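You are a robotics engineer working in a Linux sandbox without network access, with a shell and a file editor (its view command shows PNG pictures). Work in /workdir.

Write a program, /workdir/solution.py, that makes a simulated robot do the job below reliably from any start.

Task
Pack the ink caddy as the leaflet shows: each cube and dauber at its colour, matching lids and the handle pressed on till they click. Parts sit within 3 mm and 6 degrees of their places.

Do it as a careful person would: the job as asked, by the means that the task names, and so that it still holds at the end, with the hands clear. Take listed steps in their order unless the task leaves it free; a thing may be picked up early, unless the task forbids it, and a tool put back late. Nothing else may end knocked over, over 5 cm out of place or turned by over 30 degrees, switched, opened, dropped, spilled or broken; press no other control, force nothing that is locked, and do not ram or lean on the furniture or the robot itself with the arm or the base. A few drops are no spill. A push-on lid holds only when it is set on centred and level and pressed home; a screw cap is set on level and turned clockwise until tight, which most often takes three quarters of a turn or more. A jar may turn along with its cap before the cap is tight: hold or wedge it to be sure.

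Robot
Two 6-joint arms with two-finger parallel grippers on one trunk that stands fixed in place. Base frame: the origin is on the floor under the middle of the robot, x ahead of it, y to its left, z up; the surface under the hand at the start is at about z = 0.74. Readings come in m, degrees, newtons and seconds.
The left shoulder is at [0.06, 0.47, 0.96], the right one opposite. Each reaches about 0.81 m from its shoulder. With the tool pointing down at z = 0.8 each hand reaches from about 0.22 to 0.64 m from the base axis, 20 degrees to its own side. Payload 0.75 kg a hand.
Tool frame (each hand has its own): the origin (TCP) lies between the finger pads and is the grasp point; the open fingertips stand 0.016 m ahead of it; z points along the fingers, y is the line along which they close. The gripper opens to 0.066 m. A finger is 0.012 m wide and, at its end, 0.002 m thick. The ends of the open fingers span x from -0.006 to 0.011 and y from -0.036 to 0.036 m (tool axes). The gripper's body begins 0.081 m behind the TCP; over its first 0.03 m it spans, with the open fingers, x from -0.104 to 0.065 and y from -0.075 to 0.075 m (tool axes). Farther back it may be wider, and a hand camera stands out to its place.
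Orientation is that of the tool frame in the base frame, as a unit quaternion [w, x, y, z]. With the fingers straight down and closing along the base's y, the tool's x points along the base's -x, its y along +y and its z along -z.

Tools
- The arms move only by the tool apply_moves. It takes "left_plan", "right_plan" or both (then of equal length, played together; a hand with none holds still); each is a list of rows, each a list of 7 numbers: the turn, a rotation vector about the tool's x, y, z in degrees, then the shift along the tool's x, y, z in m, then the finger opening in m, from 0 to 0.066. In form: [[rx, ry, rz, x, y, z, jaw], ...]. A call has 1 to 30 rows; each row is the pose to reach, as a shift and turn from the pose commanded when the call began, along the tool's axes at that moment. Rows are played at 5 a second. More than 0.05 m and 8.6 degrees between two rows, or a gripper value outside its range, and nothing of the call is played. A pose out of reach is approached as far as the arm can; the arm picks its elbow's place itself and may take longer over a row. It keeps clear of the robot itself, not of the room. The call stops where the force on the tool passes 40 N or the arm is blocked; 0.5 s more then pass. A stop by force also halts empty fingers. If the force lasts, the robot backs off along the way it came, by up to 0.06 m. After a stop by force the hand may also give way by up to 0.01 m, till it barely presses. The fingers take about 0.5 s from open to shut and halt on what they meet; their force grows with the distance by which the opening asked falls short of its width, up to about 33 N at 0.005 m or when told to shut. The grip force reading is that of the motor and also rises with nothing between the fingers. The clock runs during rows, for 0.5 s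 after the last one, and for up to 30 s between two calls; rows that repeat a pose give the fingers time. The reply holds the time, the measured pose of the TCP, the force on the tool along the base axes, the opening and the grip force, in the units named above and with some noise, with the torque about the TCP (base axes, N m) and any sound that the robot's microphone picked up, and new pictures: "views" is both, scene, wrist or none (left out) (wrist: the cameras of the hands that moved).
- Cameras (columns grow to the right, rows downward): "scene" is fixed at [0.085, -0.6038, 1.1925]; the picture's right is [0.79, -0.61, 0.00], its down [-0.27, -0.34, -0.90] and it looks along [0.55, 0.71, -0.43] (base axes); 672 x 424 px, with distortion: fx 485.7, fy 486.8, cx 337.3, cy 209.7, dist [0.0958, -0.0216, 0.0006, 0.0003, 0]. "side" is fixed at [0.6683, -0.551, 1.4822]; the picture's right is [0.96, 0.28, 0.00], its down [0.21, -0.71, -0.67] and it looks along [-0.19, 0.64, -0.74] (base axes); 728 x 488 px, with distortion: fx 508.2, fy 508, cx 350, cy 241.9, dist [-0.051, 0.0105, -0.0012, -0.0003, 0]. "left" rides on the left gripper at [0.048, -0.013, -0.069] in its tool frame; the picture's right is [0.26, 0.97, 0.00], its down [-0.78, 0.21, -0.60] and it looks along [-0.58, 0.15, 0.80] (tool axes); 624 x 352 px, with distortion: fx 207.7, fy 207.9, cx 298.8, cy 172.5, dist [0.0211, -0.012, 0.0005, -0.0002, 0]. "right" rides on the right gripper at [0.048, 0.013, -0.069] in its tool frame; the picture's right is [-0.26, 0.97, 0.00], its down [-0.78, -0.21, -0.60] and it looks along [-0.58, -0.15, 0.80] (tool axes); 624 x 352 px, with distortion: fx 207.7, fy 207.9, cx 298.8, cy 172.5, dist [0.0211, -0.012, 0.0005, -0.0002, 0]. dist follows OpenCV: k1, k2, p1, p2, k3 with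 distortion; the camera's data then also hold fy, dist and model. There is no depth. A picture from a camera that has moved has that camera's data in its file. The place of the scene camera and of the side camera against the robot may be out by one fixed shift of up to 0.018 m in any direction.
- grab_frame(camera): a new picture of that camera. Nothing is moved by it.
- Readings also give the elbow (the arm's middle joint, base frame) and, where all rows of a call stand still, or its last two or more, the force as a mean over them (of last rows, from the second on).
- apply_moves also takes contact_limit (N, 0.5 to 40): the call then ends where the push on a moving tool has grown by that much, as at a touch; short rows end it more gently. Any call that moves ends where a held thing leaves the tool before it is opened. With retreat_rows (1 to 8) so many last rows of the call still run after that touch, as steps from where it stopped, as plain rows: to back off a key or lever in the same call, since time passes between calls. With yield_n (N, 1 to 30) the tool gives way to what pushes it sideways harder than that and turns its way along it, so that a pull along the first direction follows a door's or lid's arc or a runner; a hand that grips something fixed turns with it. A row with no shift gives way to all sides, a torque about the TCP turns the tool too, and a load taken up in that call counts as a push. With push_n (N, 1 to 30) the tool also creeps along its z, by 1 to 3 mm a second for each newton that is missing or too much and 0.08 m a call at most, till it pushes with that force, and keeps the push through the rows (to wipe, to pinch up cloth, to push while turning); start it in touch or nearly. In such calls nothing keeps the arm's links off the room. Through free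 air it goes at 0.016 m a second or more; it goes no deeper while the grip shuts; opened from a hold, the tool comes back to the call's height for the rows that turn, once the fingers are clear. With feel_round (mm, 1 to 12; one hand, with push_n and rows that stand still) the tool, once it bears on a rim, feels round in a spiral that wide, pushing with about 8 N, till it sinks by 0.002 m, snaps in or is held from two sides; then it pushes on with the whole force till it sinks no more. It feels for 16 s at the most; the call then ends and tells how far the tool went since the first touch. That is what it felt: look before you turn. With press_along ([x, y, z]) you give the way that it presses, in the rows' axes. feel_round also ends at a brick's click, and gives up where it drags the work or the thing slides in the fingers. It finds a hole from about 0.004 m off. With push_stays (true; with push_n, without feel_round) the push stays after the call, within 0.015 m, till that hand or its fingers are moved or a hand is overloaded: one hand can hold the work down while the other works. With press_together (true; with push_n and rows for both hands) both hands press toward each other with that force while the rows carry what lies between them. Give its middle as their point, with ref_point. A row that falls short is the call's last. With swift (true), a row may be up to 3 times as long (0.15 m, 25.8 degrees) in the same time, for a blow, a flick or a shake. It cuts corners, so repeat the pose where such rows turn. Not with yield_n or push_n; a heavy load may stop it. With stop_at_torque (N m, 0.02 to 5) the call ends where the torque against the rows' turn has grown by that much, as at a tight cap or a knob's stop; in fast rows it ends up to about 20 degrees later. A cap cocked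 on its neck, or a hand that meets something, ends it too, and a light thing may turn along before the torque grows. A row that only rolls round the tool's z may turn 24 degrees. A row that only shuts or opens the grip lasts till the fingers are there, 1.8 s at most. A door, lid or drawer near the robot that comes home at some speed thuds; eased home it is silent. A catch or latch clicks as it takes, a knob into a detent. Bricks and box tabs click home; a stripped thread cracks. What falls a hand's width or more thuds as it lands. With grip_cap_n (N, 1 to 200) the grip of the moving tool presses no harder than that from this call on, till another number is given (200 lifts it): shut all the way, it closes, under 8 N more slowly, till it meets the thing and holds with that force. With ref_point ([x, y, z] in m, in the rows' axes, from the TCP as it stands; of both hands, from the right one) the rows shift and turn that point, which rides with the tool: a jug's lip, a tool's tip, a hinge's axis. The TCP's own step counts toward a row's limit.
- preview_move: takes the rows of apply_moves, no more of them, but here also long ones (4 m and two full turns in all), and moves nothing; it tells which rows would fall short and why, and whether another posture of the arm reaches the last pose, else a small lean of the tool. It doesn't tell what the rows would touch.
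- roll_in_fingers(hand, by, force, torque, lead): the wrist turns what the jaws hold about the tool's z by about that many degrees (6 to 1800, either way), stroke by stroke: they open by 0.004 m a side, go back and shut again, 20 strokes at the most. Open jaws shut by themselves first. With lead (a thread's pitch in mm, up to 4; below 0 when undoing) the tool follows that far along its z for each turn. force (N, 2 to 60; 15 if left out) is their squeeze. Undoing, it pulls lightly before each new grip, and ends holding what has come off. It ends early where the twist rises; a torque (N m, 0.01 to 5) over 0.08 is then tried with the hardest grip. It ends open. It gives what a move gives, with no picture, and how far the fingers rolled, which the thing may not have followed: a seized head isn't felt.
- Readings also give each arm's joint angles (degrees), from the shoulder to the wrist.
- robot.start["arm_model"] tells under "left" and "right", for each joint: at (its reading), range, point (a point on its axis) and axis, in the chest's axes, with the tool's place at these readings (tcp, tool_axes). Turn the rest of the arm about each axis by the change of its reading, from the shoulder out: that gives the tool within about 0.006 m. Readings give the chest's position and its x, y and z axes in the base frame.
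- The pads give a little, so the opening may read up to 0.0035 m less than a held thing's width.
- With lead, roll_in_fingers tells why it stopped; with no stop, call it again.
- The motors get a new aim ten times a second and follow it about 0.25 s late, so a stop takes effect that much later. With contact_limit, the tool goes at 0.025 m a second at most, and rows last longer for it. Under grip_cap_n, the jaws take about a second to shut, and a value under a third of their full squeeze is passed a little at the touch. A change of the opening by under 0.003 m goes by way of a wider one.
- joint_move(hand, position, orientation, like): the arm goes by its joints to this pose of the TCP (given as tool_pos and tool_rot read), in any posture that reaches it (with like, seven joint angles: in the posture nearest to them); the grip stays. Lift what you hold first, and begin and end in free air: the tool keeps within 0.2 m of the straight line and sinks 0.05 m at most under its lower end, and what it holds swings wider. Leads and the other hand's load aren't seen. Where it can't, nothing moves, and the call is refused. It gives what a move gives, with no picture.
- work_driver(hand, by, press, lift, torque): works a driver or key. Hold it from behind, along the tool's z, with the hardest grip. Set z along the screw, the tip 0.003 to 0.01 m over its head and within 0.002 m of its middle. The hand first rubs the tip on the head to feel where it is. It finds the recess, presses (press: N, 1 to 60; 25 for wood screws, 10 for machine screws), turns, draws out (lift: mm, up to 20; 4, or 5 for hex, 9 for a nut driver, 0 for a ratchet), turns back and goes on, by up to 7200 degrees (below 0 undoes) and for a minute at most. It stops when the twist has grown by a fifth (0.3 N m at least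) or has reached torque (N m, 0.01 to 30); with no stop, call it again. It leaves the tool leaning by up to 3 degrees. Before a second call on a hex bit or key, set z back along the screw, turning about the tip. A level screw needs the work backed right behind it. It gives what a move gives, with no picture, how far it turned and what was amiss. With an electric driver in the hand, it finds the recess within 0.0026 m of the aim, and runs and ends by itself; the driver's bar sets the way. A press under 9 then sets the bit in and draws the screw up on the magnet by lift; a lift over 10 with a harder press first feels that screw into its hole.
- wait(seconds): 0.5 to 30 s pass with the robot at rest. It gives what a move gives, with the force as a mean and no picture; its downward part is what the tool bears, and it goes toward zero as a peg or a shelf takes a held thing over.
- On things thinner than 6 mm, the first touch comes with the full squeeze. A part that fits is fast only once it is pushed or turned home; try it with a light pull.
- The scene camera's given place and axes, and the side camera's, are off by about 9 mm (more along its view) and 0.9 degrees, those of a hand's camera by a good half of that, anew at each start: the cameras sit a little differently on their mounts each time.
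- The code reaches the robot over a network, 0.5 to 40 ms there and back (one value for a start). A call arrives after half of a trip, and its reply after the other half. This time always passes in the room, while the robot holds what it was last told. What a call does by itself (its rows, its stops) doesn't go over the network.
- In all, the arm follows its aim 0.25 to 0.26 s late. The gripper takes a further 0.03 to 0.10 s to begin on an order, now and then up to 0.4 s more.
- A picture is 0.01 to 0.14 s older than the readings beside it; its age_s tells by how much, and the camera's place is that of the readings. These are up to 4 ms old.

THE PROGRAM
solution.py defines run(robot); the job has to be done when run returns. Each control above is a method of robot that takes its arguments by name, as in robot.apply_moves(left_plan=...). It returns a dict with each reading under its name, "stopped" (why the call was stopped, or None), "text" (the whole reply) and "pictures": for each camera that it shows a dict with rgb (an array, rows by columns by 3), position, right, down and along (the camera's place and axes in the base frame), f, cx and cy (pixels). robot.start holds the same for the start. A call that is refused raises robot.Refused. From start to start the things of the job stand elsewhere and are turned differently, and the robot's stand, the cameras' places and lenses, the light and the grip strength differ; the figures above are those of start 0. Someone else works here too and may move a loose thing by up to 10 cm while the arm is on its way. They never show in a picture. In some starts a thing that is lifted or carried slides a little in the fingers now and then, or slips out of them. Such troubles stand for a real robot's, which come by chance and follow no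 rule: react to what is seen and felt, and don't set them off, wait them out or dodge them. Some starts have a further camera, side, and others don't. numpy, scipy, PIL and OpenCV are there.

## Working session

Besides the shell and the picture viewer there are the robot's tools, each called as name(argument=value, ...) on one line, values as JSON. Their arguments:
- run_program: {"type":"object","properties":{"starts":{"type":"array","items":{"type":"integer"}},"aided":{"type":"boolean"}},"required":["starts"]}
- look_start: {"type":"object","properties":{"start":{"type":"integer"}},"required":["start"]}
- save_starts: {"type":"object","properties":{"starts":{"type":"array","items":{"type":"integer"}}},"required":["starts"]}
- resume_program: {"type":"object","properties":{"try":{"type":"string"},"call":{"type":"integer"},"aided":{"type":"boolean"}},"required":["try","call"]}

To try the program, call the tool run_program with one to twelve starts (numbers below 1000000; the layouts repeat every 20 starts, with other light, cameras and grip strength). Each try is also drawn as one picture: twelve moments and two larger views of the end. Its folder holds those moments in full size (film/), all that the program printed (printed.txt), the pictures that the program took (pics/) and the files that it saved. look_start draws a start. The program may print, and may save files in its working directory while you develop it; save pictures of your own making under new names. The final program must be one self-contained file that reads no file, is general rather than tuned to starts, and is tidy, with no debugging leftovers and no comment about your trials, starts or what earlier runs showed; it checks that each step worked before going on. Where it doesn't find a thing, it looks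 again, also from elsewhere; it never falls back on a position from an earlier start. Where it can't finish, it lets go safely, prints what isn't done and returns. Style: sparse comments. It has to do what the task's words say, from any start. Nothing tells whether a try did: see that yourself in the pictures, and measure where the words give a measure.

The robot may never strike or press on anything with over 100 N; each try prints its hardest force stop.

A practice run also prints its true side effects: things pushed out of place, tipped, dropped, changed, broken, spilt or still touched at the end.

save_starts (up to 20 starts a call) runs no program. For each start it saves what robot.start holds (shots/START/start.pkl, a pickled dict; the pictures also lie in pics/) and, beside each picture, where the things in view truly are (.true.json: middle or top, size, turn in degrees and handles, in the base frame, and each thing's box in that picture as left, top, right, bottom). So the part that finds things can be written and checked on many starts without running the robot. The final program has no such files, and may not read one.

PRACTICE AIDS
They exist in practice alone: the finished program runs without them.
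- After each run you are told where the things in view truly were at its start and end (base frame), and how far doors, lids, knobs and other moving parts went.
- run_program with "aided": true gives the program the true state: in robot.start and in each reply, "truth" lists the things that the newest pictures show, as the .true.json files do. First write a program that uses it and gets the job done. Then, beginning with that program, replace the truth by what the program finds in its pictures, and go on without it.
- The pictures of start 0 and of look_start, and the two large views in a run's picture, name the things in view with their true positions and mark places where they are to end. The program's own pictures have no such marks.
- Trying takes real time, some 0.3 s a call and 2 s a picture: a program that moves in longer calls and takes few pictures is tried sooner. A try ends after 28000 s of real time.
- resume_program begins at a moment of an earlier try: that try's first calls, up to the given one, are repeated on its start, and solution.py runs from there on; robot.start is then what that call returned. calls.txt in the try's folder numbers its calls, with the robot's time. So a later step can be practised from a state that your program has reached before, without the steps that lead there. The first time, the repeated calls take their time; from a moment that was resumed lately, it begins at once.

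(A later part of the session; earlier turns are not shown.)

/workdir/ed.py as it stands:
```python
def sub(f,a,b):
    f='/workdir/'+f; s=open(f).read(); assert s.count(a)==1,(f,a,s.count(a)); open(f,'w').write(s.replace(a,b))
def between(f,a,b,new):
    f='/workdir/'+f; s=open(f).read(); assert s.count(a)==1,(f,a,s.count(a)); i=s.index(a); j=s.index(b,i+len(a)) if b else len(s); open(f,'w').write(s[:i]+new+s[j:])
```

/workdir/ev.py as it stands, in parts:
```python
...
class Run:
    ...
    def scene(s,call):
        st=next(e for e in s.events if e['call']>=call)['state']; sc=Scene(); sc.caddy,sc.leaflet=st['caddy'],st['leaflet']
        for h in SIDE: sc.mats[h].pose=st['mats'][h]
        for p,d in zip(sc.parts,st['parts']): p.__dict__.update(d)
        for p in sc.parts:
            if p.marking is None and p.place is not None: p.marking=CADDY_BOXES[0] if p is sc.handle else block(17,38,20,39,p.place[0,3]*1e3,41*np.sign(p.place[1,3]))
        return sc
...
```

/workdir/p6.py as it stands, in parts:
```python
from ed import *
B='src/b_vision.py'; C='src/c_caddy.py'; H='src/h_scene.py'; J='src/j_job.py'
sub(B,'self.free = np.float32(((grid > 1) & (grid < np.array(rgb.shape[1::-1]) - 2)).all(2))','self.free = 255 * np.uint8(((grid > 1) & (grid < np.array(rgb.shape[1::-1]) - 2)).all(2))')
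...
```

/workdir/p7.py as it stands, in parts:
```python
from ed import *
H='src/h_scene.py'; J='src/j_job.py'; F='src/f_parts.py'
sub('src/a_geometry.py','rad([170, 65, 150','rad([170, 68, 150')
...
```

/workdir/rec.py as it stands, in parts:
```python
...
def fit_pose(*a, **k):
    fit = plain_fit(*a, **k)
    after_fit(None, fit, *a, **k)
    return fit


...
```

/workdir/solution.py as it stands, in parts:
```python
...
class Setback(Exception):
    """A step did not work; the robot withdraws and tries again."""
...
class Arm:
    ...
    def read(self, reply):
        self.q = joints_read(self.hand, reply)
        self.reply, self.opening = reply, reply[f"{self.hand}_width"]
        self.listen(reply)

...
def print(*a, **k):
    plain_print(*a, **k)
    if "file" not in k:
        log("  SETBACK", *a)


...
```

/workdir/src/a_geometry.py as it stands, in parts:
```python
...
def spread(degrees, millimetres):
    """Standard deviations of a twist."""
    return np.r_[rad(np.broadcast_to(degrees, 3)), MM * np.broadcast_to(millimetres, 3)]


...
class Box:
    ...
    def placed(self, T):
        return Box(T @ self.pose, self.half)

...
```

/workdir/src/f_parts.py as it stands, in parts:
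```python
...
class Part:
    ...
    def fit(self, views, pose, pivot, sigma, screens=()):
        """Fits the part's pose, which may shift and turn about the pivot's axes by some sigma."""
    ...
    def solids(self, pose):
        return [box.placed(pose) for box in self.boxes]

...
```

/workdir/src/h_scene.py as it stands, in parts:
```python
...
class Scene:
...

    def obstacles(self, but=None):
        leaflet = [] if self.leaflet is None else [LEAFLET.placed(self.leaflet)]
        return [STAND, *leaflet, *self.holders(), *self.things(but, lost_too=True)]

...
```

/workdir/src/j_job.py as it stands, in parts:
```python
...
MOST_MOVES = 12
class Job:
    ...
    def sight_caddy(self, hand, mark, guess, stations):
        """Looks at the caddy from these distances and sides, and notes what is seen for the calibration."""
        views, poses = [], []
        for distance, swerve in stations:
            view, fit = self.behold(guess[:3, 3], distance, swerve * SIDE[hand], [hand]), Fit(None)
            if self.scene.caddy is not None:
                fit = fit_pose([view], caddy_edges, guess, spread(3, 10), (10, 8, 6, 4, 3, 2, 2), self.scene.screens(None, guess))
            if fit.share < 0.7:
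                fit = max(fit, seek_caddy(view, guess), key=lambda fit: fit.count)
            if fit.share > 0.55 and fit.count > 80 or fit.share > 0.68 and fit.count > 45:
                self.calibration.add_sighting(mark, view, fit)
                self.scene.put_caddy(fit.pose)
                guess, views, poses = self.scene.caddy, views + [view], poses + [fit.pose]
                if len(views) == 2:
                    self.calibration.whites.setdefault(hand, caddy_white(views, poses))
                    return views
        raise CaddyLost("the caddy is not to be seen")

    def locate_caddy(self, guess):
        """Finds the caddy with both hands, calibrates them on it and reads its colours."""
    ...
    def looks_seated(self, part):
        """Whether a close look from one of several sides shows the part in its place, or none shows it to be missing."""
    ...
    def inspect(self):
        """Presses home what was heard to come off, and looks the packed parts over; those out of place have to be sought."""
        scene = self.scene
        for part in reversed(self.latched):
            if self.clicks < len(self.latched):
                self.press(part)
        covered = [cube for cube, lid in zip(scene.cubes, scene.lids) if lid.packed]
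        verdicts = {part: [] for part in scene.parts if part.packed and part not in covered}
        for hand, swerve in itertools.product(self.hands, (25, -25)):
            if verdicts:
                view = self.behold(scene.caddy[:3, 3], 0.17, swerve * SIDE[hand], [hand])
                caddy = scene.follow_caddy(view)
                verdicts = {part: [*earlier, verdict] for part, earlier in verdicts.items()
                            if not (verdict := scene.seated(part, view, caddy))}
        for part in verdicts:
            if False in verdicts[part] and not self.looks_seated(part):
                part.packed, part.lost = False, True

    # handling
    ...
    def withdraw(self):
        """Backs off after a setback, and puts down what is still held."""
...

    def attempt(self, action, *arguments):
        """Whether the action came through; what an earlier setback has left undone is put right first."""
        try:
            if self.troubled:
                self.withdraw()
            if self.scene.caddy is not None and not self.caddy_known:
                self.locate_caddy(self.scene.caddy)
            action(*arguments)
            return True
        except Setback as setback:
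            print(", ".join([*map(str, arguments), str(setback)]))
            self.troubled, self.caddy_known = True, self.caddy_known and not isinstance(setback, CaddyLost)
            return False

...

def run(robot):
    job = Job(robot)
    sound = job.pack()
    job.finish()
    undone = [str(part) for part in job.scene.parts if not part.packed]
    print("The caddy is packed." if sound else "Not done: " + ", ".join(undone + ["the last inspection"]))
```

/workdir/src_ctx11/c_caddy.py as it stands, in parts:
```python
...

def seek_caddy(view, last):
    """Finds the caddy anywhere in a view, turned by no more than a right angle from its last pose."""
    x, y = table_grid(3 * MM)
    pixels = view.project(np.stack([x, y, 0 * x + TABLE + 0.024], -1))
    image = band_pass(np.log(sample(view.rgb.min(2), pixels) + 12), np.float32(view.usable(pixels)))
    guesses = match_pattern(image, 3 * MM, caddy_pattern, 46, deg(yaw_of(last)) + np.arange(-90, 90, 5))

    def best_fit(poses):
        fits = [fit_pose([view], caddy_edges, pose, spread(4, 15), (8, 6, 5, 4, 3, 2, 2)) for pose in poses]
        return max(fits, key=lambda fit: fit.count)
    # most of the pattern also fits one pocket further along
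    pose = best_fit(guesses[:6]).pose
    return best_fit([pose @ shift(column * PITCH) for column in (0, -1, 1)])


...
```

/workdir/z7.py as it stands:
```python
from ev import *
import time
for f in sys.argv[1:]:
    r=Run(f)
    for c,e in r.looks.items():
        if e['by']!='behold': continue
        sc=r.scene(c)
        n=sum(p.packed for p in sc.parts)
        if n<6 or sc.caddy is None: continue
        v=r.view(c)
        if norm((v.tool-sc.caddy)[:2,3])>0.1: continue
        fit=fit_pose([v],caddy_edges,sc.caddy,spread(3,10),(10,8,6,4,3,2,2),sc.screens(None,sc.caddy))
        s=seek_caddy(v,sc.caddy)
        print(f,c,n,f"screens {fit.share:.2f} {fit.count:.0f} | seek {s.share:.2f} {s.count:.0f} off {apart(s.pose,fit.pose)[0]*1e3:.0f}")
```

```bash
cd /workdir && export OMP_NUM_THREADS=1 && cp -r src src_ctx12 && cat ed.py && python - <<'E'
from ed import *
sub('src/c_caddy.py','''def seek_caddy(view, last):
    """Finds the caddy anywhere in a view, turned by no more than a right angle from its last pose."""''','''def seek_caddy(view, last, cargo):
    """Finds the caddy, with these boxes on it, anywhere in a view; it is turned by no more than a right angle from its last pose."""''')
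sub('src/c_caddy.py','''        fits = [fit_pose([view], caddy_edges, pose, spread(4, 15), (8, 6, 5, 4, 3, 2, 2)) for pose in poses]
''','''        fits = [fit_pose([view], caddy_edges, pose, spread(4, 15), (8, 6, 5, 4, 3, 2, 2), [box.placed(pose) for box in cargo])
                for pose in poses]
''')
sub('src/j_job.py','''                fit = max(fit, seek_caddy(view, guess), key=lambda fit: fit.count)
''','''                fit = max(fit, seek_caddy(view, guess, self.scene.cargo()), key=lambda fit: fit.count)
''')
sub('src/h_scene.py','''    def obstacles(self, but=None):
''','''    def cargo(self):
        return [box for part in self.parts if part.packed for box in part.solids(part.place)]

    def obstacles(self, but=None):
''')
sub('z7.py','seek_caddy(v,sc.caddy)','seek_caddy(v,sc.caddy,sc.cargo())')
E
python z7.py 028_start48 028_start43 028_start53
```

```text
def sub(f,a,b):
    f='/workdir/'+f; s=open(f).read(); assert s.count(a)==1,(f,a,s.count(a)); open(f,'w').write(s.replace(a,b))
def between(f,a,b,new):
    f='/workdir/'+f; s=open(f).read(); assert s.count(a)==1,(f,a,s.count(a)); i=s.index(a); j=s.index(b,i+len(a)) if b else len(s); open(f,'w').write(s[:i]+new+s[j:])
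028_start48 192 6 screens 0.83 169 | seek 0.86 145 off 0
028_start48 194 6 screens 0.85 140 | seek 0.85 142 off 0
028_start48 305 12 screens 0.79 135 | seek 0.81 121 off 0
028_start48 307 12 screens 0.85 129 | seek 0.85 124 off 0
028_start48 310 12 screens 0.80 156 | seek 0.84 134 off 0
028_start48 312 12 screens 0.85 120 | seek 0.26 39 off 17
028_start48 315 12 screens 0.78 123 | seek 0.79 123 off 0
028_start48 464 18 screens 0.87 95 | seek 0.88 93 off 0
028_start48 466 18 screens 0.94 82 | seek 0.19 23 off 64
028_start48 469 18 screens 0.76 93 | seek 0.87 78 off 0
028_start48 471 18 screens 0.92 82 | seek 0.92 73 off 0
028_start48 473 18 screens 0.83 81 | seek 0.83 80 off 0
028_start48 533 19 screens 0.90 66 | seek 0.92 61 off 0
028_start48 535 19 screens 0.91 61 | seek 0.93 54 off 0
028_start48 538 19 screens 0.76 79 | seek 0.85 66 off 0
028_start48 540 19 screens 0.94 53 | seek 0.12 17 off 84
028_start48 543 19 screens 0.80 76 | seek 0.80 71 off 0
028_start43 194 6 screens 0.93 174 | seek 0.92 162 off 0
028_start43 309 12 screens 0.89 149 | seek 0.95 140 off 0
028_start43 311 12 screens 0.96 135 | seek 0.96 131 off 0
028_start43 314 12 screens 0.95 175 | seek 0.95 156 off 0
028_start43 316 12 screens 0.91 151 | seek 0.26 39 off 23
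028_start43 475 18 screens 0.94 105 | seek 0.24 33 off 20
028_start43 477 18 screens 0.93 89 | seek 0.22 21 off 57
028_start43 480 18 screens 0.94 88 | seek 0.94 86 off 0
028_start43 482 18 screens 0.97 86 | seek 0.97 72 off 0
028_start43 484 18 screens 0.91 83 | seek 0.91 83 off 0
028_start43 581 19 screens 0.92 79 | seek 0.34 30 off 497
028_start43 583 19 screens 0.97 56 | seek 0.97 46 off 0
028_start43 586 19 screens 0.92 96 | seek 0.30 42 off 469
028_start43 588 19 screens 0.93 67 | seek 0.19 23 off 86
028_start43 591 19 screens 0.86 81 | seek 0.85 73 off 0
028_start53 196 6 screens 0.93 161 | seek 0.93 158 off 0
028_start53 355 12 screens 0.91 138 | seek 0.95 137 off 0
028_start53 357 12 screens 0.95 141 | seek 0.96 142 off 0
028_start53 360 12 screens 0.91 147 | seek 0.93 133 off 0
028_start53 526 18 screens 0.96 99 | seek 0.97 84 off 0
028_start53 555 19 screens 0.92 64 | seek 0.98 57 off 0
028_start53 557 19 screens 0.96 78 | seek 0.96 65 off 0
028_start53 560 19 screens 0.92 80 | seek 0.96 63 off 0
028_start53 562 19 screens 0.94 82 | seek 0.94 74 off 0
```

```bash
cd /workdir && python - <<'E'
from ed import *
between('src/j_job.py','    def attempt(self, action, *arguments):','def run(robot):','''    def recover(self):
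        """Puts right what an earlier setback has left undone."""
        if self.troubled:
            self.withdraw()
        if self.scene.caddy is not None and not self.caddy_known:
            self.locate_caddy(self.scene.caddy)
            if not self.inspect():
                raise Setback("parts have come out of the caddy")

    def attempt(self, action, *arguments):
        """Whether the action came through."""
        try:
            self.recover()
            action(*arguments)
            return True
        except (Setback, self.robot.Refused) as setback:
            print(", ".join([*map(str, arguments), str(setback)]))
            self.troubled, self.caddy_known = True, self.caddy_known and not isinstance(setback, CaddyLost)
            return False

    def work_through(self, steps):
        """Whether all parts of these steps got packed; one that gives trouble waits for the others of its step."""
        while open_steps := [waiting for step in steps if (waiting := [part for part in step if not part.packed])]:
            part = min(open_steps[0], key=lambda part: part.moves // 4)
            if part.moves == MOST_MOVES:
                return False
            part.moves += 1
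            self.attempt(self.advance, part)
        return True

    def pack(self):
        """Does the leaflet's steps in their order, each followed by an inspection. Tells whether the last one found no fault."""
        if not any(self.attempt(self.survey) for _ in range(3)):
            return False
        for part in self.scene.parts:
            if part.lost:
                self.attempt(self.search, part)
        steps, sound = [], False
        for step in self.scene.steps:
            steps.append(step)
            for _ in range(3):
                if not self.work_through(steps):
                    return False
                if sound := self.attempt(self.inspect):
                    break
        return sound

    def finish(self):
        self.caddy_known = True
        for _ in range(4):
            if self.attempt(self.clear_hands):
                break


''')
sub('src/j_job.py','''            self.locate_caddy(self.scene.caddy)
            if not self.inspect():
                raise Setback("parts have come out of the caddy")
''','''            self.locate_caddy(self.scene.caddy)
            self.inspect()
''')
sub('src/j_job.py','''        for part in verdicts:
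            if False in verdicts[part] and not self.looks_seated(part):
                part.packed, part.lost = False, True
''','''        missing = [part for part in verdicts if False in verdicts[part] and not self.looks_seated(part)]
        for part in missing:
            part.packed, part.lost = False, True
        if missing:
            raise Setback("not in place: " + ", ".join(map(str, missing)))
''')
E
./mk.sh && cat mk.sh && python -c "import ast;ast.parse(open('solution.py').read())"
```

```text
#!/bin/bash
# mk.sh: dev build (with logging);  mk.sh final: the plain program
cd /workdir
if [ "$1" = final ]; then cat src/[a-z]_*.py > solution.py; else cat src/[a-z]_*.py rec.py > solution.py; fi
python -m py_compile solution.py
```

run_program(starts=[60,61,62,63,64,65,66,67,68,69,70,73], aided=true)

```text
start 60: the program ran to its end; ended at 1144 s after 553 calls; force stops 0; side effects: none; picture: runs/033_start60/film.png
truly, at the start (base frame, m): weighted ink caddy middle [0.518, 0.055, 0.756], turned -90.0 degrees; red ink cube middle [0.41, 0.31, 0.755], turned 129.0 degrees; red dauber middle [0.763, 0.341, 0.764], turned -71.0 degrees; orange ink cube middle [0.523, 0.382, 0.759], turned -88.0 degrees; orange dauber middle [0.59, 0.271, 0.773], turned -88.0 degrees; yellow ink cube middle [0.454, 0.207, 0.759], turned -1.0 degrees; yellow dauber middle [0.588, 0.351, 0.773], turned -88.0 degrees; green ink cube middle [0.493, 0.267, 0.759], turned -20.0 degrees; green dauber middle [0.643, 0.206, 0.753], turned 134.0 degrees; blue ink cube middle [0.524, 0.33, 0.759], turned -88.0 degrees; blue dauber middle [0.604, 0.504, 0.764], turned 123.0 degrees; purple ink cube middle [0.408, 0.457, 0.756], turned 43.0 degrees;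 purple dauber middle [0.639, 0.35, 0.748], turned -84.0 degrees; red lid middle [0.515, -0.271, 0.754], turned 75.0 degrees; orange lid middle [0.428, -0.295, 0.752], turned -80.0 degrees; yellow lid middle [0.578, -0.083, 0.752], turned -153.0 degrees
truly, at the end (base frame, m): weighted ink caddy middle [0.326, 0.023, 0.756], turned -87.0 degrees; red ink cube middle [0.375, 0.081, 0.764], turned -177.0 degrees; red dauber middle [0.338, 0.081, 0.784], turned 7.0 degrees; orange ink cube middle [0.377, 0.026, 0.764], turned 3.0 degrees; orange dauber middle [0.34, 0.025, 0.784], turned -131.0 degrees; yellow ink cube middle [0.379, -0.03, 0.764], turned 4.0 degrees; yellow dauber middle [0.343, -0.031, 0.784], turned -130.0 degrees; green ink cube middle [0.272, 0.076, 0.764], turned 3.0 degrees; green dauber middle [0.308, 0.079, 0.784], turned -105.0 degrees; blue ink cube middle [0.275, 0.021, 0.764], turned -87.0 degrees; blue dauber middle [0.311, 0.023, 0.784], turned 125.0 degrees; purple ink cube middle [0.278, -0.036, 0.764], turned 93.0 degrees; purple dauber middle [0.313, -0.033, 0.784], turned -54.0 degrees; red lid middle [0.375, 0.081, 0.774], turned 92.0 degrees; orange lid middle [0.377, 0.026, 0.774], turned 92.0 degrees; yellow lid middle [0.379, -0.03, 0.774], turned -174.0 degrees
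The caddy is packed.

start 61: the program ran to its end; ended at 1082 s after 531 calls; force stops 0; side effects: none; picture: runs/033_start61/film.png
truly, at the start (base frame, m): weighted ink caddy middle [0.544, 0.035, 0.756], turned 175.0 degrees; red ink cube middle [0.468, 0.312, 0.759], turned -90.0 degrees; red dauber middle [0.607, 0.466, 0.748], turned 1.0 degrees; orange ink cube middle [0.532, 0.416, 0.759], turned 114.0 degrees; orange dauber middle [0.596, 0.252, 0.773], turned -90.0 degrees; yellow ink cube middle [0.504, 0.176, 0.757], turned -166.0 degrees; yellow dauber middle [0.596, 0.332, 0.773], turned -90.0 degrees; green ink cube middle [0.532, 0.24, 0.759], turned -90.0 degrees; green dauber middle [0.651, 0.28, 0.764], turned 127.0 degrees; blue ink cube middle [0.529, 0.3, 0.759], turned -103.0 degrees; blue dauber middle [0.692, 0.37, 0.764], turned 116.0 degrees; purple ink cube middle [0.423, 0.42, 0.756], turned 17.0 degrees; purple dauber middle [0.73, 0.311, 0.764], turned -131.0 degrees; red lid middle [0.557, -0.31, 0.754], turned -94.0 degrees; orange lid middle [0.28, -0.251, 0.745], turned 109.0 degrees; yellow lid middle [0.571, -0.137, 0.754], turned -23.0 degrees
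truly, at the end (base frame, m): weighted ink caddy middle [0.327, 0.014, 0.756], turned 175.0 degrees; red ink cube middle [0.378, -0.043, 0.764], turned 175.0 degrees; red dauber middle [0.381, -0.005, 0.784], turned -96.0 degrees; orange ink cube middle [0.323, -0.038, 0.764], turned -5.0 degrees; orange dauber middle [0.325, -0.001, 0.784], turned -156.0 degrees; yellow ink cube middle [0.266, -0.033, 0.764], turned -95.0 degrees; yellow dauber middle [0.269, 0.004, 0.784], turned -155.0 degrees; green ink cube middle [0.387, 0.06, 0.764], turned 176.0 degrees; green dauber middle [0.383, 0.025, 0.784], turned 47.0 degrees; blue ink cube middle [0.331, 0.064, 0.764], turned 175.0 degrees; blue dauber middle [0.328, 0.029, 0.784], turned 37.0 degrees; purple ink cube middle [0.275, 0.069, 0.764], turned -95.0 degrees; purple dauber middle [0.272, 0.034, 0.784], turned 148.0 degrees; red lid middle [0.378, -0.043, 0.774], turned -5.0 degrees; orange lid middle [0.323, -0.038, 0.774], turned 175.0 degrees; yellow lid middle [0.266, -0.033, 0.774], turned 85.0 degrees
yellow cube, the left arm was stopped: out of reach
The caddy is packed.

start 62: the program ran to its end; ended at 1059 s after 516 calls; force stops 0; side effects: none; picture: runs/033_start62/film.png
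truly, at the start (base frame, m): weighted ink caddy middle [0.519, 0.04, 0.756], turned -86.0 degrees; red ink cube middle [0.442, 0.333, 0.759], turned 67.0 degrees; red dauber middle [0.657, 0.409, 0.764], turned 117.0 degrees; orange ink cube middle [0.499, 0.436, 0.759], turned 75.0 degrees; orange dauber middle [0.584, 0.176, 0.748], turned 180.0 degrees; yellow ink cube middle [0.426, 0.256, 0.756], turned -179.0 degrees; yellow dauber middle [0.572, 0.358, 0.773], turned 10.0 degrees; green ink cube middle [0.534, 0.258, 0.759], turned -90.0 degrees; green dauber middle [0.62, 0.207, 0.773], turned 100.0 degrees; blue ink cube middle [0.526, 0.359, 0.759], turned -74.0 degrees; blue dauber middle [0.598, 0.43, 0.773], turned -90.0 degrees; purple ink cube middle [0.416, 0.439, 0.754], turned -81.0 degrees; purple dauber middle [0.598, 0.31, 0.773], turned -90.0 degrees; red lid middle [0.546, -0.305, 0.754], turned -88.0 degrees; orange lid middle [0.45, -0.355, 0.753], turned 147.0 degrees; yellow lid middle [0.559, -0.127, 0.754], turned 40.0 degrees
truly, at the end (base frame, m): weighted ink caddy middle [0.327, 0.009, 0.756], turned -84.0 degrees; red ink cube middle [0.371, 0.069, 0.764], turned 96.0 degrees; red dauber middle [0.336, 0.066, 0.784], turned 64.0 degrees; orange ink cube middle [0.378, 0.015, 0.764], turned 96.0 degrees; orange dauber middle [0.342, 0.01, 0.784], turned -69.0 degrees; yellow ink cube middle [0.384, -0.041, 0.764], turned 6.0 degrees; yellow dauber middle [0.348, -0.045, 0.784], turned -28.0 degrees; green ink cube middle [0.271, 0.059, 0.764], turned -84.0 degrees; green dauber middle [0.306, 0.063, 0.784], turned 124.0 degrees; blue ink cube middle [0.277, 0.004, 0.764], turned -84.0 degrees; blue dauber middle [0.312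, 0.007, 0.784], turned -83.0 degrees; purple ink cube middle [0.283, -0.052, 0.764], turned -84.0 degrees; purple dauber middle [0.318, -0.048, 0.784], turned -84.0 degrees; red lid middle [0.371, 0.069, 0.774], turned -84.0 degrees; orange lid middle [0.378, 0.015, 0.774], turned -84.0 degrees; yellow lid middle [0.384, -0.041, 0.774], turned 6.0 degrees
The caddy is packed.

start 63: the program ran to its end; ended at 1006 s after 498 calls; force stops 0; side effects: none; picture: runs/033_start63/film.png
truly, at the start (base frame, m): weighted ink caddy middle [0.498, 0.048, 0.756], turned 171.0 degrees; red ink cube middle [0.412, 0.304, 0.75], turned 0.0 degrees; red dauber middle [0.598, 0.39, 0.773], turned -90.0 degrees; orange ink cube middle [0.553, 0.411, 0.759], turned -19.0 degrees; orange dauber middle [0.645, 0.211, 0.764], turned -17.0 degrees; yellow ink cube middle [0.41, 0.235, 0.75], turned -36.0 degrees; yellow dauber middle [0.659, 0.292, 0.764], turned 58.0 degrees; green ink cube middle [0.517, 0.222, 0.759], turned -104.0 degrees; green dauber middle [0.647, 0.254, 0.764], turned -5.0 degrees; blue ink cube middle [0.497, 0.347, 0.759], turned -46.0 degrees; blue dauber middle [0.653, 0.444, 0.748], turned -93.0 degrees; purple ink cube middle [0.411, 0.389, 0.75], turned -159.0 degrees; purple dauber middle [0.569, 0.324, 0.773], turned 124.0 degrees; red lid middle [0.534, -0.292, 0.754], turned -90.0 degrees; orange lid middle [0.49, -0.354, 0.753], turned -35.0 degrees; yellow lid middle [0.549, -0.128, 0.754], turned 139.0 degrees
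truly, at the end (base frame, m): weighted ink caddy middle [0.326, 0.022, 0.756], turned 176.0 degrees; red ink cube middle [0.377, -0.034, 0.764], turned -94.0 degrees; red dauber middle [0.38, 0.003, 0.784], turned -141.0 degrees; orange ink cube middle [0.322, -0.029, 0.764], turned -94.0 degrees; orange dauber middle [0.324, 0.007, 0.784], turned -98.0 degrees; yellow ink cube middle [0.265, -0.025, 0.764], turned -94.0 degrees; yellow dauber middle [0.268, 0.011, 0.784], turned -7.0 degrees; green ink cube middle [0.385, 0.068, 0.764], turned 176.0 degrees; green dauber middle [0.382, 0.033, 0.784], turned -69.0 degrees; blue ink cube middle [0.33, 0.073, 0.764], turned -94.0 degrees; blue dauber middle [0.326, 0.038, 0.784], turned 111.0 degrees; purple ink cube middle [0.273, 0.078, 0.764], turned 85.0 degrees; purple dauber middle [0.27, 0.042, 0.784], turned 44.0 degrees; red lid middle [0.377, -0.034, 0.774], turned -5.0 degrees; orange lid middle [0.322, -0.029, 0.774], turned -4.0 degrees; yellow lid middle [0.265, -0.025, 0.774], turned -95.0 degrees
blue cube, it is not as it seemed
The caddy is packed.

start 64: the program ran to its end; ended at 1023 s after 491 calls; force stops 0; side effects: none; picture: runs/033_start64/film.png
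truly, at the start (base frame, m): weighted ink caddy middle [0.539, 0.049, 0.756], turned 164.0 degrees; red ink cube middle [0.463, 0.306, 0.759], turned -101.0 degrees; red dauber middle [0.598, 0.39, 0.773], turned -90.0 degrees; orange ink cube middle [0.515, 0.457, 0.759], turned -65.0 degrees; orange dauber middle [0.598, 0.27, 0.773], turned -90.0 degrees; yellow ink cube middle [0.406, 0.201, 0.75], turned 38.0 degrees; yellow dauber middle [0.651, 0.379, 0.764], turned -168.0 degrees; green ink cube middle [0.521, 0.276, 0.759], turned -155.0 degrees; green dauber middle [0.646, 0.228, 0.764], turned -46.0 degrees; blue ink cube middle [0.534, 0.33, 0.759], turned -90.0 degrees; blue dauber middle [0.571, 0.486, 0.748], turned -1.0 degrees; purple ink cube middle [0.416, 0.411, 0.755], turned 39.0 degrees; purple dauber middle [0.651, 0.282, 0.764], turned 164.0 degrees; red lid middle [0.548, -0.349, 0.754], turned -94.0 degrees; orange lid middle [0.406, -0.323, 0.745], turned -96.0 degrees; yellow lid middle [0.572, -0.202, 0.754], turned -154.0 degrees
truly, at the end (base frame, m): weighted ink caddy middle [0.333, 0.009, 0.756], turned 174.0 degrees; red ink cube middle [0.383, -0.048, 0.764], turned 174.0 degrees; red dauber middle [0.387, -0.011, 0.784], turned -142.0 degrees; orange ink cube middle [0.327, -0.041, 0.764], turned 174.0 degrees; orange dauber middle [0.331, -0.005, 0.784], turned -158.0 degrees; yellow ink cube middle [0.271, -0.036, 0.764], turned -6.0 degrees; yellow dauber middle [0.275, 0.001, 0.784], turned 125.0 degrees; green ink cube middle [0.394, 0.054, 0.764], turned 174.0 degrees; green dauber middle [0.39, 0.018, 0.784], turned -112.0 degrees; blue ink cube middle [0.338, 0.059, 0.764], turned 174.0 degrees; blue dauber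 middle [0.334, 0.025, 0.784], turned 57.0 degrees; purple ink cube middle [0.283, 0.065, 0.764], turned -6.0 degrees; purple dauber middle [0.278, 0.031, 0.784], turned 83.0 degrees; red lid middle [0.383, -0.048, 0.774], turned -6.0 degrees; orange lid middle [0.327, -0.041, 0.774], turned -7.0 degrees; yellow lid middle [0.271, -0.036, 0.774], turned -96.0 degrees
The caddy is packed.

start 65: the program ran to its end; ended at 2122 s after 850 calls; force stops 0; side effects: none; picture: runs/033_start65/film.png
truly, at the start (base frame, m): weighted ink caddy middle [0.507, 0.002, 0.756], turned -89.0 degrees; red ink cube middle [0.473, 0.256, 0.759], turned -20.0 degrees; red dauber middle [0.598, 0.34, 0.773], turned -90.0 degrees; orange ink cube middle [0.544, 0.341, 0.759], turned -47.0 degrees; orange dauber middle [0.621, 0.136, 0.764], turned -150.0 degrees; yellow ink cube middle [0.362, 0.175, 0.75], turned 138.0 degrees; yellow dauber middle [0.598, 0.3, 0.773], turned -90.0 degrees; green ink cube middle [0.509, 0.154, 0.759], turned 70.0 degrees; green dauber middle [0.575, 0.153, 0.773], turned 57.0 degrees; blue ink cube middle [0.534, 0.28, 0.759], turned -90.0 degrees; blue dauber middle [0.564, 0.406, 0.773], turned -28.0 degrees; purple ink cube middle [0.419, 0.357, 0.755], turned -167.0 degrees; purple dauber middle [0.65, 0.227, 0.748], turned -91.0 degrees; red lid middle [0.536, -0.338, 0.754], turned -96.0 degrees; orange lid middle [0.385, -0.327, 0.745], turned 26.0 degrees; yellow lid middle [0.55, -0.148, 0.754], turned 88.0 degrees
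truly, at the end (base frame, m): weighted ink caddy middle [0.334, 0.01, 0.756], turned -89.0 degrees; red ink cube middle [0.384, 0.066, 0.764], turned 1.0 degrees; red dauber middle [0.348, 0.066, 0.784], turned -88.0 degrees; orange ink cube middle [0.386, 0.011, 0.764], turned 1.0 degrees; orange dauber middle [0.349, 0.01, 0.784], turned -178.0 degrees; yellow ink cube middle [0.386, -0.046, 0.764], turned -179.0 degrees; yellow dauber middle [0.35, -0.045, 0.784], turned -134.0 degrees; green ink cube middle [0.281, 0.065, 0.764], turned 91.0 degrees; green dauber middle [0.318, 0.066, 0.784], turned 89.0 degrees; blue ink cube middle [0.284, 0.009, 0.764], turned -89.0 degrees; blue dauber middle [0.318, 0.01, 0.784], turned -11.0 degrees; purple ink cube middle [0.284, -0.048, 0.764], turned -179.0 degrees; purple dauber middle [0.319, -0.047, 0.784], turned 134.0 degrees; red lid middle [0.384, 0.066, 0.774], turned -89.0 degrees; orange lid middle [0.386, 0.011, 0.774], turned 1.0 degrees; yellow lid middle [0.386, -0.046, 0.774], turned 91.0 degrees
red dauber, things are not as they were last seen
handle, the left arm was stopped: stopped in row 26 (right hand): the held thing left the tool; the commanded pose is now the measured one
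handle, it has slipped out of the fingers
handle, it is not to be seen
handle, it is not to be seen
handle, it is not to be seen
handle, it is not to be seen
handle, it is not to be seen
handle, it is not to be seen
t = inner(*a, **k)
  File "solution.py", line 1975, in advance
    self.search(part)
    ~~~~~~~~~~~^^^^^^
  File "solution.py", line 2134, in outer
    result = inner(*a, **k)
  File "solution.py", line 1744, in search
    second = self.behold(pose[:3, 3], 0.11 + part.height / 2, -swerve, [view.hand])
  File "solution.py", line 1654, in behold
    self.travel(arm, tool)
    ~~~~~~~~~~~^^^^^^^^^^^
  File "solution.py", line 1637, in travel
    arm.play(best[0])
    ~~~~~~~~^^^^^^^^^
  File "solution.py", line 1130, in play
    self.send(rows[k:k + 30])
    ~~~~~~~~~^^^^^^^^^^^^^^^^
  File "solution.py", line 1102, in send
    self.read(self.robot.apply_moves(**{f"{self.hand}_plan": rows}, views="none"))
              ~~~~~~~~~~~~~~~~~~~~~~^^^^^^^^^^^^^^^^^^^^^^^^^^^^^^^^^^^^^^^^^^^^^
  File "solution.py", line 2089, in call
    raise RuntimeError("dev cut-off")
RuntimeError: dev cut-off

start 66: the program ran to its end; ended at 933 s after 471 calls; force stops 0; side effects: none; picture: runs/033_start66/film.png
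truly, at the start (base frame, m): weighted ink caddy middle [0.51, -0.006, 0.756], turned 16.0 degrees; red ink cube middle [0.47, 0.28, 0.759], turned -90.0 degrees; red dauber middle [0.654, 0.356, 0.764], turned -16.0 degrees; orange ink cube middle [0.561, 0.385, 0.759], turned -106.0 degrees; orange dauber middle [0.598, 0.22, 0.773], turned -90.0 degrees; yellow ink cube middle [0.436, 0.228, 0.759], turned 141.0 degrees; yellow dauber middle [0.598, 0.3, 0.773], turned -90.0 degrees; green ink cube middle [0.534, 0.208, 0.759], turned -90.0 degrees; green dauber middle [0.65, 0.163, 0.764], turned -1.0 degrees; blue ink cube middle [0.534, 0.28, 0.759], turned -90.0 degrees; blue dauber middle [0.659, 0.495, 0.764], turned -32.0 degrees; purple ink cube middle [0.451, 0.419, 0.756], turned -48.0 degrees; purple dauber middle [0.656, 0.306, 0.764], turned 123.0 degrees; red lid middle [0.552, -0.388, 0.754], turned -140.0 degrees; orange lid middle [0.47, -0.366, 0.754], turned 87.0 degrees; yellow lid middle [0.551, -0.206, 0.754], turned -92.0 degrees
truly, at the end (base frame, m): weighted ink caddy middle [0.329, 0.001, 0.756], turned 15.0 degrees; red ink cube middle [0.261, 0.034, 0.764], turned -165.0 degrees; red dauber middle [0.271, 0.001, 0.784], turned -75.0 degrees; orange ink cube middle [0.315, 0.05, 0.764], turned -165.0 degrees; orange dauber middle [0.325, 0.015, 0.784], turned -134.0 degrees; yellow ink cube middle [0.369, 0.064, 0.764], turned 105.0 degrees; yellow dauber middle [0.378, 0.03, 0.784], turned -150.0 degrees; green ink cube middle [0.288, -0.063, 0.764], turned -164.0 degrees; green dauber middle [0.278, -0.029, 0.784], turned -45.0 degrees; blue ink cube middle [0.341, -0.048, 0.764], turned -165.0 degrees; blue dauber middle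 [0.332, -0.014, 0.784], turned -105.0 degrees; purple ink cube middle [0.395, -0.033, 0.764], turned -165.0 degrees; purple dauber middle [0.387, 0.001, 0.784], turned 64.0 degrees; red lid middle [0.261, 0.034, 0.774], turned -74.0 degrees; orange lid middle [0.315, 0.05, 0.774], turned -164.0 degrees; yellow lid middle [0.369, 0.064, 0.774], turned 15.0 degrees
The caddy is packed.

start 67: the program ran to its end; ended at 1146 s after 570 calls; force stops 0; side effects: none; picture: runs/033_start67/film.png
truly, at the start (base frame, m): weighted ink caddy middle [0.531, 0.058, 0.756], turned 85.0 degrees; red ink cube middle [0.405, 0.346, 0.75], turned 150.0 degrees; red dauber middle [0.65, 0.374, 0.748], turned -90.0 degrees; orange ink cube middle [0.533, 0.45, 0.759], turned 82.0 degrees; orange dauber middle [0.563, 0.267, 0.773], turned 122.0 degrees; yellow ink cube middle [0.402, 0.253, 0.75], turned 115.0 degrees; yellow dauber middle [0.647, 0.3, 0.764], turned 159.0 degrees; green ink cube middle [0.506, 0.211, 0.759], turned 1.0 degrees; green dauber middle [0.655, 0.234, 0.748], turned 96.0 degrees; blue ink cube middle [0.534, 0.33, 0.759], turned -90.0 degrees; blue dauber middle [0.599, 0.483, 0.764], turned -125.0 degrees; purple ink cube middle [0.472, 0.432, 0.759], turned -62.0 degrees; purple dauber middle [0.598, 0.31, 0.773], turned -90.0 degrees; red lid middle [0.491, -0.389, 0.745], turned 145.0 degrees; orange lid middle [0.424, -0.314, 0.751], turned 147.0 degrees; yellow lid middle [0.543, -0.144, 0.754], turned -92.0 degrees
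truly, at the end (base frame, m): weighted ink caddy middle [0.32, -0.003, 0.756], turned 85.0 degrees; red ink cube middle [0.264, -0.053, 0.764], turned 175.0 degrees; red dauber middle [0.299, -0.056, 0.784], turned 15.0 degrees; orange ink cube middle [0.269, 0.002, 0.764], turned 85.0 degrees; orange dauber middle [0.305, -0.001, 0.784], turned 100.0 degrees; yellow ink cube middle [0.275, 0.058, 0.764], turned 175.0 degrees; yellow dauber middle [0.31, 0.055, 0.784], turned 137.0 degrees; green ink cube middle [0.366, -0.063, 0.764], turned -5.0 degrees; green dauber middle [0.329, -0.06, 0.784], turned 34.0 degrees; blue ink cube middle [0.371, -0.008, 0.764], turned -95.0 degrees; blue dauber middle [0.334, -0.003, 0.784], turned -131.0 degrees; purple ink cube middle [0.377, 0.048, 0.764], turned -95.0 degrees; purple dauber middle [0.34, 0.052, 0.784], turned -81.0 degrees; red lid middle [0.264, -0.053, 0.774], turned 174.0 degrees; orange lid middle [0.269, 0.002, 0.774], turned 174.0 degrees; yellow lid middle [0.275, 0.058, 0.774], turned -95.0 degrees
The caddy is packed.

start 68: the program ran to its end; ended at 1092 s after 529 calls; force stops 0; side effects: none; picture: runs/033_start68/film.png
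truly, at the start (base frame, m): weighted ink caddy middle [0.486, 0.037, 0.756], turned 5.0 degrees; red ink cube middle [0.417, 0.304, 0.756], turned 76.0 degrees; red dauber middle [0.716, 0.387, 0.764], turned 136.0 degrees; orange ink cube middle [0.523, 0.392, 0.759], turned -89.0 degrees; orange dauber middle [0.59, 0.261, 0.773], turned -89.0 degrees; yellow ink cube middle [0.415, 0.227, 0.755], turned -4.0 degrees; yellow dauber middle [0.654, 0.353, 0.764], turned -54.0 degrees; green ink cube middle [0.483, 0.177, 0.756], turned -144.0 degrees; green dauber middle [0.644, 0.21, 0.748], turned -89.0 degrees; blue ink cube middle [0.536, 0.294, 0.759], turned 62.0 degrees; blue dauber middle [0.703, 0.315, 0.764], turned -3.0 degrees; purple ink cube middle [0.439, 0.363, 0.759], turned 113.0 degrees; purple dauber middle [0.589, 0.301, 0.773], turned -89.0 degrees; red lid middle [0.586, -0.311, 0.754], turned 8.0 degrees; orange lid middle [0.508, -0.327, 0.754], turned 47.0 degrees; yellow lid middle [0.519, -0.13, 0.754], turned 3.0 degrees
truly, at the end (base frame, m): weighted ink caddy middle [0.324, 0.007, 0.756], turned 4.0 degrees; red ink cube middle [0.264, 0.054, 0.764], turned 4.0 degrees; red dauber middle [0.266, 0.019, 0.784], turned 49.0 degrees; orange ink cube middle [0.32, 0.059, 0.764], turned -176.0 degrees; orange dauber middle [0.322, 0.023, 0.784], turned -113.0 degrees; yellow ink cube middle [0.376, 0.061, 0.764], turned -86.0 degrees; yellow dauber middle [0.378, 0.026, 0.784], turned -125.0 degrees; green ink cube middle [0.271, -0.048, 0.764], turned -177.0 degrees; green dauber middle [0.268, -0.011, 0.784], turned -24.0 degrees; blue ink cube middle [0.327, -0.044, 0.764], turned 4.0 degrees; blue dauber middle [0.324,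 -0.007, 0.784], turned -76.0 degrees; purple ink cube middle [0.383, -0.04, 0.764], turned 4.0 degrees; purple dauber middle [0.38, -0.003, 0.784], turned -158.0 degrees; red lid middle [0.264, 0.054, 0.774], turned 94.0 degrees; orange lid middle [0.32, 0.059, 0.774], turned 94.0 degrees; yellow lid middle [0.375, 0.061, 0.773], turned 94.0 degrees
The caddy is packed.

start 69: the program ran to its end; ended at 1132 s after 557 calls; force stops 0; side effects: none; picture: runs/033_start69/film.png
truly, at the start (base frame, m): weighted ink caddy middle [0.513, 0.035, 0.756], turned -88.0 degrees; red ink cube middle [0.349, 0.342, 0.75], turned 2.0 degrees; red dauber middle [0.598, 0.39, 0.773], turned -90.0 degrees; orange ink cube middle [0.55, 0.443, 0.759], turned 2.0 degrees; orange dauber middle [0.595, 0.185, 0.764], turned 75.0 degrees; yellow ink cube middle [0.408, 0.229, 0.75], turned -19.0 degrees; yellow dauber middle [0.598, 0.35, 0.773], turned -90.0 degrees; green ink cube middle [0.534, 0.258, 0.759], turned -90.0 degrees; green dauber middle [0.598, 0.23, 0.773], turned -90.0 degrees; blue ink cube middle [0.534, 0.342, 0.759], turned -21.0 degrees; blue dauber middle [0.659, 0.328, 0.764], turned -82.0 degrees; purple ink cube middle [0.488, 0.428, 0.759], turned 40.0 degrees; purple dauber middle [0.62, 0.291, 0.773], turned 80.0 degrees; red lid middle [0.554, -0.355, 0.753], turned 148.0 degrees; orange lid middle [0.282, -0.194, 0.745], turned -157.0 degrees; yellow lid middle [0.554, -0.132, 0.754], turned 109.0 degrees
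truly, at the end (base frame, m): weighted ink caddy middle [0.326, 0.041, 0.756], turned -87.0 degrees; red ink cube middle [0.375, 0.1, 0.764], turned 3.0 degrees; red dauber middle [0.338, 0.098, 0.784], turned -118.0 degrees; orange ink cube middle [0.378, 0.043, 0.764], turned 3.0 degrees; orange dauber middle [0.341, 0.042, 0.784], turned 47.0 degrees; yellow ink cube middle [0.38, -0.013, 0.764], turned 3.0 degrees; yellow dauber middle [0.344, -0.014, 0.784], turned -134.0 degrees; green ink cube middle [0.273, 0.094, 0.764], turned -87.0 degrees; green dauber middle [0.308, 0.096, 0.784], turned -72.0 degrees; blue ink cube middle [0.276, 0.039, 0.764], turned 3.0 degrees; blue dauber middle [0.312, 0.04, 0.784], turned -79.0 degrees; purple ink cube middle [0.278, -0.018, 0.764], turned 3.0 degrees; purple dauber middle [0.315, -0.015, 0.784], turned 101.0 degrees; red lid middle [0.375, 0.1, 0.774], turned -87.0 degrees; orange lid middle [0.378, 0.043, 0.774], turned 93.0 degrees; yellow lid middle [0.38, -0.013, 0.774], turned 93.0 degrees
orange lid, it is not as it seemed
green dauber, things are not as they were last seen
The caddy is packed.

start 70: the program ran to its end; ended at 1205 s after 592 calls; force stops 0; side effects: none; picture: runs/033_start70/film.png
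truly, at the start (base frame, m): weighted ink caddy middle [0.485, 0.001, 0.756], turned 114.0 degrees; red ink cube middle [0.436, 0.289, 0.759], turned -15.0 degrees; red dauber middle [0.563, 0.399, 0.773], turned -155.0 degrees; orange ink cube middle [0.509, 0.376, 0.759], turned -141.0 degrees; orange dauber middle [0.654, 0.186, 0.764], turned 7.0 degrees; yellow ink cube middle [0.401, 0.2, 0.75], turned -17.0 degrees; yellow dauber middle [0.598, 0.3, 0.773], turned -90.0 degrees; green ink cube middle [0.516, 0.167, 0.759], turned 2.0 degrees; green dauber middle [0.598, 0.18, 0.773], turned -90.0 degrees; blue ink cube middle [0.545, 0.259, 0.759], turned -27.0 degrees; blue dauber middle [0.651, 0.397, 0.764], turned 130.0 degrees; purple ink cube middle [0.428, 0.417, 0.756], turned -158.0 degrees; purple dauber middle [0.651, 0.252, 0.748], turned 91.0 degrees; red lid middle [0.498, -0.462, 0.745], turned 69.0 degrees; orange lid middle [0.42, -0.374, 0.751], turned -45.0 degrees; yellow lid middle [0.534, -0.198, 0.754], turned -90.0 degrees
truly, at the end (base frame, m): weighted ink caddy middle [0.328, -0.008, 0.756], turned 111.0 degrees; red ink cube middle [0.299, -0.079, 0.764], turned 21.0 degrees; red dauber middle [0.333, -0.066, 0.784], turned 152.0 degrees; orange ink cube middle [0.279, -0.026, 0.764], turned -160.0 degrees; orange dauber middle [0.313, -0.014, 0.784], turned -60.0 degrees; yellow ink cube middle [0.261, 0.026, 0.764], turned -160.0 degrees; yellow dauber middle [0.293, 0.039, 0.784], turned -160.0 degrees; green ink cube middle [0.395, -0.043, 0.764], turned -69.0 degrees; green dauber middle [0.362, -0.055, 0.784], turned -175.0 degrees; blue ink cube middle [0.375, 0.009, 0.764], turned 21.0 degrees; blue dauber middle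 [0.341, -0.003, 0.784], turned 150.0 degrees; purple ink cube middle [0.356, 0.061, 0.764], turned -69.0 degrees; purple dauber middle [0.321, 0.05, 0.784], turned 92.0 degrees; red lid middle [0.299, -0.079, 0.774], turned 110.0 degrees; orange lid middle [0.279, -0.026, 0.774], turned -69.0 degrees; yellow lid middle [0.261, 0.026, 0.774], turned -69.0 degrees
The caddy is packed.

start 73: the program ran to its end; ended at 1063 s after 542 calls; force stops 0; side effects: none; picture: runs/033_start73/film.png
truly, at the start (base frame, m): weighted ink caddy middle [0.494, 0.052, 0.756], turned -93.0 degrees; red ink cube middle [0.451, 0.292, 0.759], turned 178.0 degrees; red dauber middle [0.701, 0.383, 0.764], turned 68.0 degrees; orange ink cube middle [0.534, 0.402, 0.759], turned -90.0 degrees; orange dauber middle [0.659, 0.118, 0.764], turned -139.0 degrees; yellow ink cube middle [0.41, 0.198, 0.75], turned -100.0 degrees; yellow dauber middle [0.722, 0.341, 0.764], turned 115.0 degrees; green ink cube middle [0.548, 0.19, 0.756], turned -167.0 degrees; green dauber middle [0.662, 0.272, 0.748], turned 88.0 degrees; blue ink cube middle [0.534, 0.33, 0.759], turned -90.0 degrees; blue dauber middle [0.659, 0.476, 0.764], turned -70.0 degrees; purple ink cube middle [0.426, 0.381, 0.756], turned -166.0 degrees; purple dauber middle [0.598, 0.31, 0.773], turned -90.0 degrees; red lid middle [0.523, -0.364, 0.751], turned -150.0 degrees; orange lid middle [0.328, -0.302, 0.745], turned -53.0 degrees; yellow lid middle [0.544, -0.105, 0.754], turned -30.0 degrees
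truly, at the end (base frame, m): weighted ink caddy middle [0.326, 0.023, 0.756], turned -89.0 degrees; red ink cube middle [0.377, 0.081, 0.764], turned -179.0 degrees; red dauber middle [0.341, 0.08, 0.784], turned 39.0 degrees; orange ink cube middle [0.377, 0.024, 0.764], turned -89.0 degrees; orange dauber middle [0.342, 0.024, 0.784], turned -125.0 degrees; yellow ink cube middle [0.378, -0.032, 0.764], turned -89.0 degrees; yellow dauber middle [0.342, -0.032, 0.784], turned 119.0 degrees; green ink cube middle [0.274, 0.079, 0.764], turned -89.0 degrees; green dauber middle [0.31, 0.08, 0.784], turned -32.0 degrees; blue ink cube middle [0.275, 0.022, 0.764], turned -89.0 degrees; blue dauber middle [0.31, 0.024, 0.784], turned -70.0 degrees; purple ink cube middle [0.276, -0.034, 0.764], turned -179.0 degrees; purple dauber middle [0.312, -0.033, 0.784], turned -91.0 degrees; red lid middle [0.377, 0.081, 0.774], turned -89.0 degrees; orange lid middle [0.377, 0.024, 0.774], turned -89.0 degrees; yellow lid middle [0.378, -0.032, 0.774], turned 1.0 degrees
The caddy is packed.
```

```bash
cd /workdir; ls cfg.py 2>&1; grep -n "advance handle 1" runs/033_start65/log.txt; awk '/advance handle 1 /{f=1} f' runs/033_start65/log.txt | cut -c1-260 | head -60
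```

```text
ls: cannot access 'cfg.py': No such file or directory
294: 472  935.0   148 advance handle 1 caddy [328.4  11.3]
 472  935.0   148 advance handle 1 caddy [328.4  11.3]
 472  935.0   148   move handle right pitch 15.0 open 29 from [ 603.1 -269.   794.7] tilt 0 lean 15 PACK lean 15
 475  946.5   150     update  [-2.4 -0.8 -0.3][ 0.   0.1 -0.1]  []
 477  949.7   150     close 0.74 [ 1.8 -0.3 -0.9][-0.3  0.  -0. ] 
 479  953.1   150     work miss [0.6 0.6 0.7] [2.3, 0.7, 1.8]
 480  954.2   150     gripped 0.0148
 482  961.6   151    HEARD None STOP stopped in row 26 (right hand): the held thing left the tool; the commanded pose is now the measured one
 482  961.6   151    TEXT apply_moves 30 5.7 ['stopped in row 26 (right hand): the held thing left the tool; the commanded pose is now the measured one']
 483  962.4   151   SETBACK handle, the left arm was stopped: stopped in row 26 (right hand): the held thing left the tool; the commanded pose is now the measured one
 487  977.0   151   SETBACK handle, it has slipped out of the fingers
 489  979.8   151 advance handle 3 caddy [328.4  11.3]
 542 1145.3   219   SETBACK handle, it is not to be seen
 544 1150.3   219 advance handle 4 caddy [328.4  11.3]
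 598 1327.0   285   SETBACK handle, it is not to be seen
 600 1331.2   285 advance handle 5 caddy [328.4  11.3]
 650 1495.7   355   SETBACK handle, it is not to be seen
 652 1499.9   355 advance handle 6 caddy [328.4  11.3]
 708 1685.9   429   SETBACK handle, it is not to be seen
 710 1689.1   429 advance handle 7 caddy [328.4  11.3]
 762 1847.1   488   SETBACK handle, it is not to be seen
 764 1850.2   488 advance handle 8 caddy [328.4  11.3]
 818 2019.0   547   SETBACK handle, it is not to be seen
 820 2022.1   547 advance handle 9 caddy [328.4  11.3]
 851 2122.3   592 Traceback (most recent call last):
  File "solution.py", line 2284, in run
    plain_run(REC)
    ~~~~~~~~~^^^^^
  File "solution.py", line 2056, in run
    sound = job.pack()
  File "solution.py", line 2041, in pack
    if not self.work_through(steps):
           ~~~~~~~~~~~~~~~~~^^^^^^^
  File "solution.py", line 2027, in work_through
    self.attempt(self.advance, part)
    ~~~~~~~~~~~~^^^^^^^^^^^^^^^^^^^^
  File "solution.py", line 2013, in attempt
    action(*arguments)
    ~~~~~~^^^^^^^^^^^^
  File "solution.py", line 2134, in outer
    result = inner(*a, **k)
  File "solution.py", line 1975, in advance
    self.search(part)
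    ~~~~~~~~~~~^^^^^^
  File "solution.py", line 2134, in outer
    result = inner(*a, **k)
  File "solution.py", line 1744, in search
    second = self.behold(pose[:3, 3], 0.11 + part.height / 2, -swerve, [view.hand])
  File "solution.py", line 1654, in behold
    self.travel(arm, tool)
    ~~~~~~~~~~~^^^^^^^^^^^
  File "solution.py", line 1637, in travel
    arm.play(best[0])
    ~~~~~~~~^^^^^^^^^
  File "solution.py", line 1130, in play
    self.send(rows[k:k + 30])
    ~~~~~~~~~^^^^^^^^^^^^^^^^
  File "solution.py", line 1102, in send
    self.read(self.robot.apply_moves(**{f"{self.hand}_plan": rows}, views="none"))
              ~~~~~~~~~~~~~~~~~~~~~~^^^^^^^^^^^^^^^^^^^^^^^^^^^^^^^^^^^^^^^^^^^^^
  File "solution.py", line 2089, in call
```

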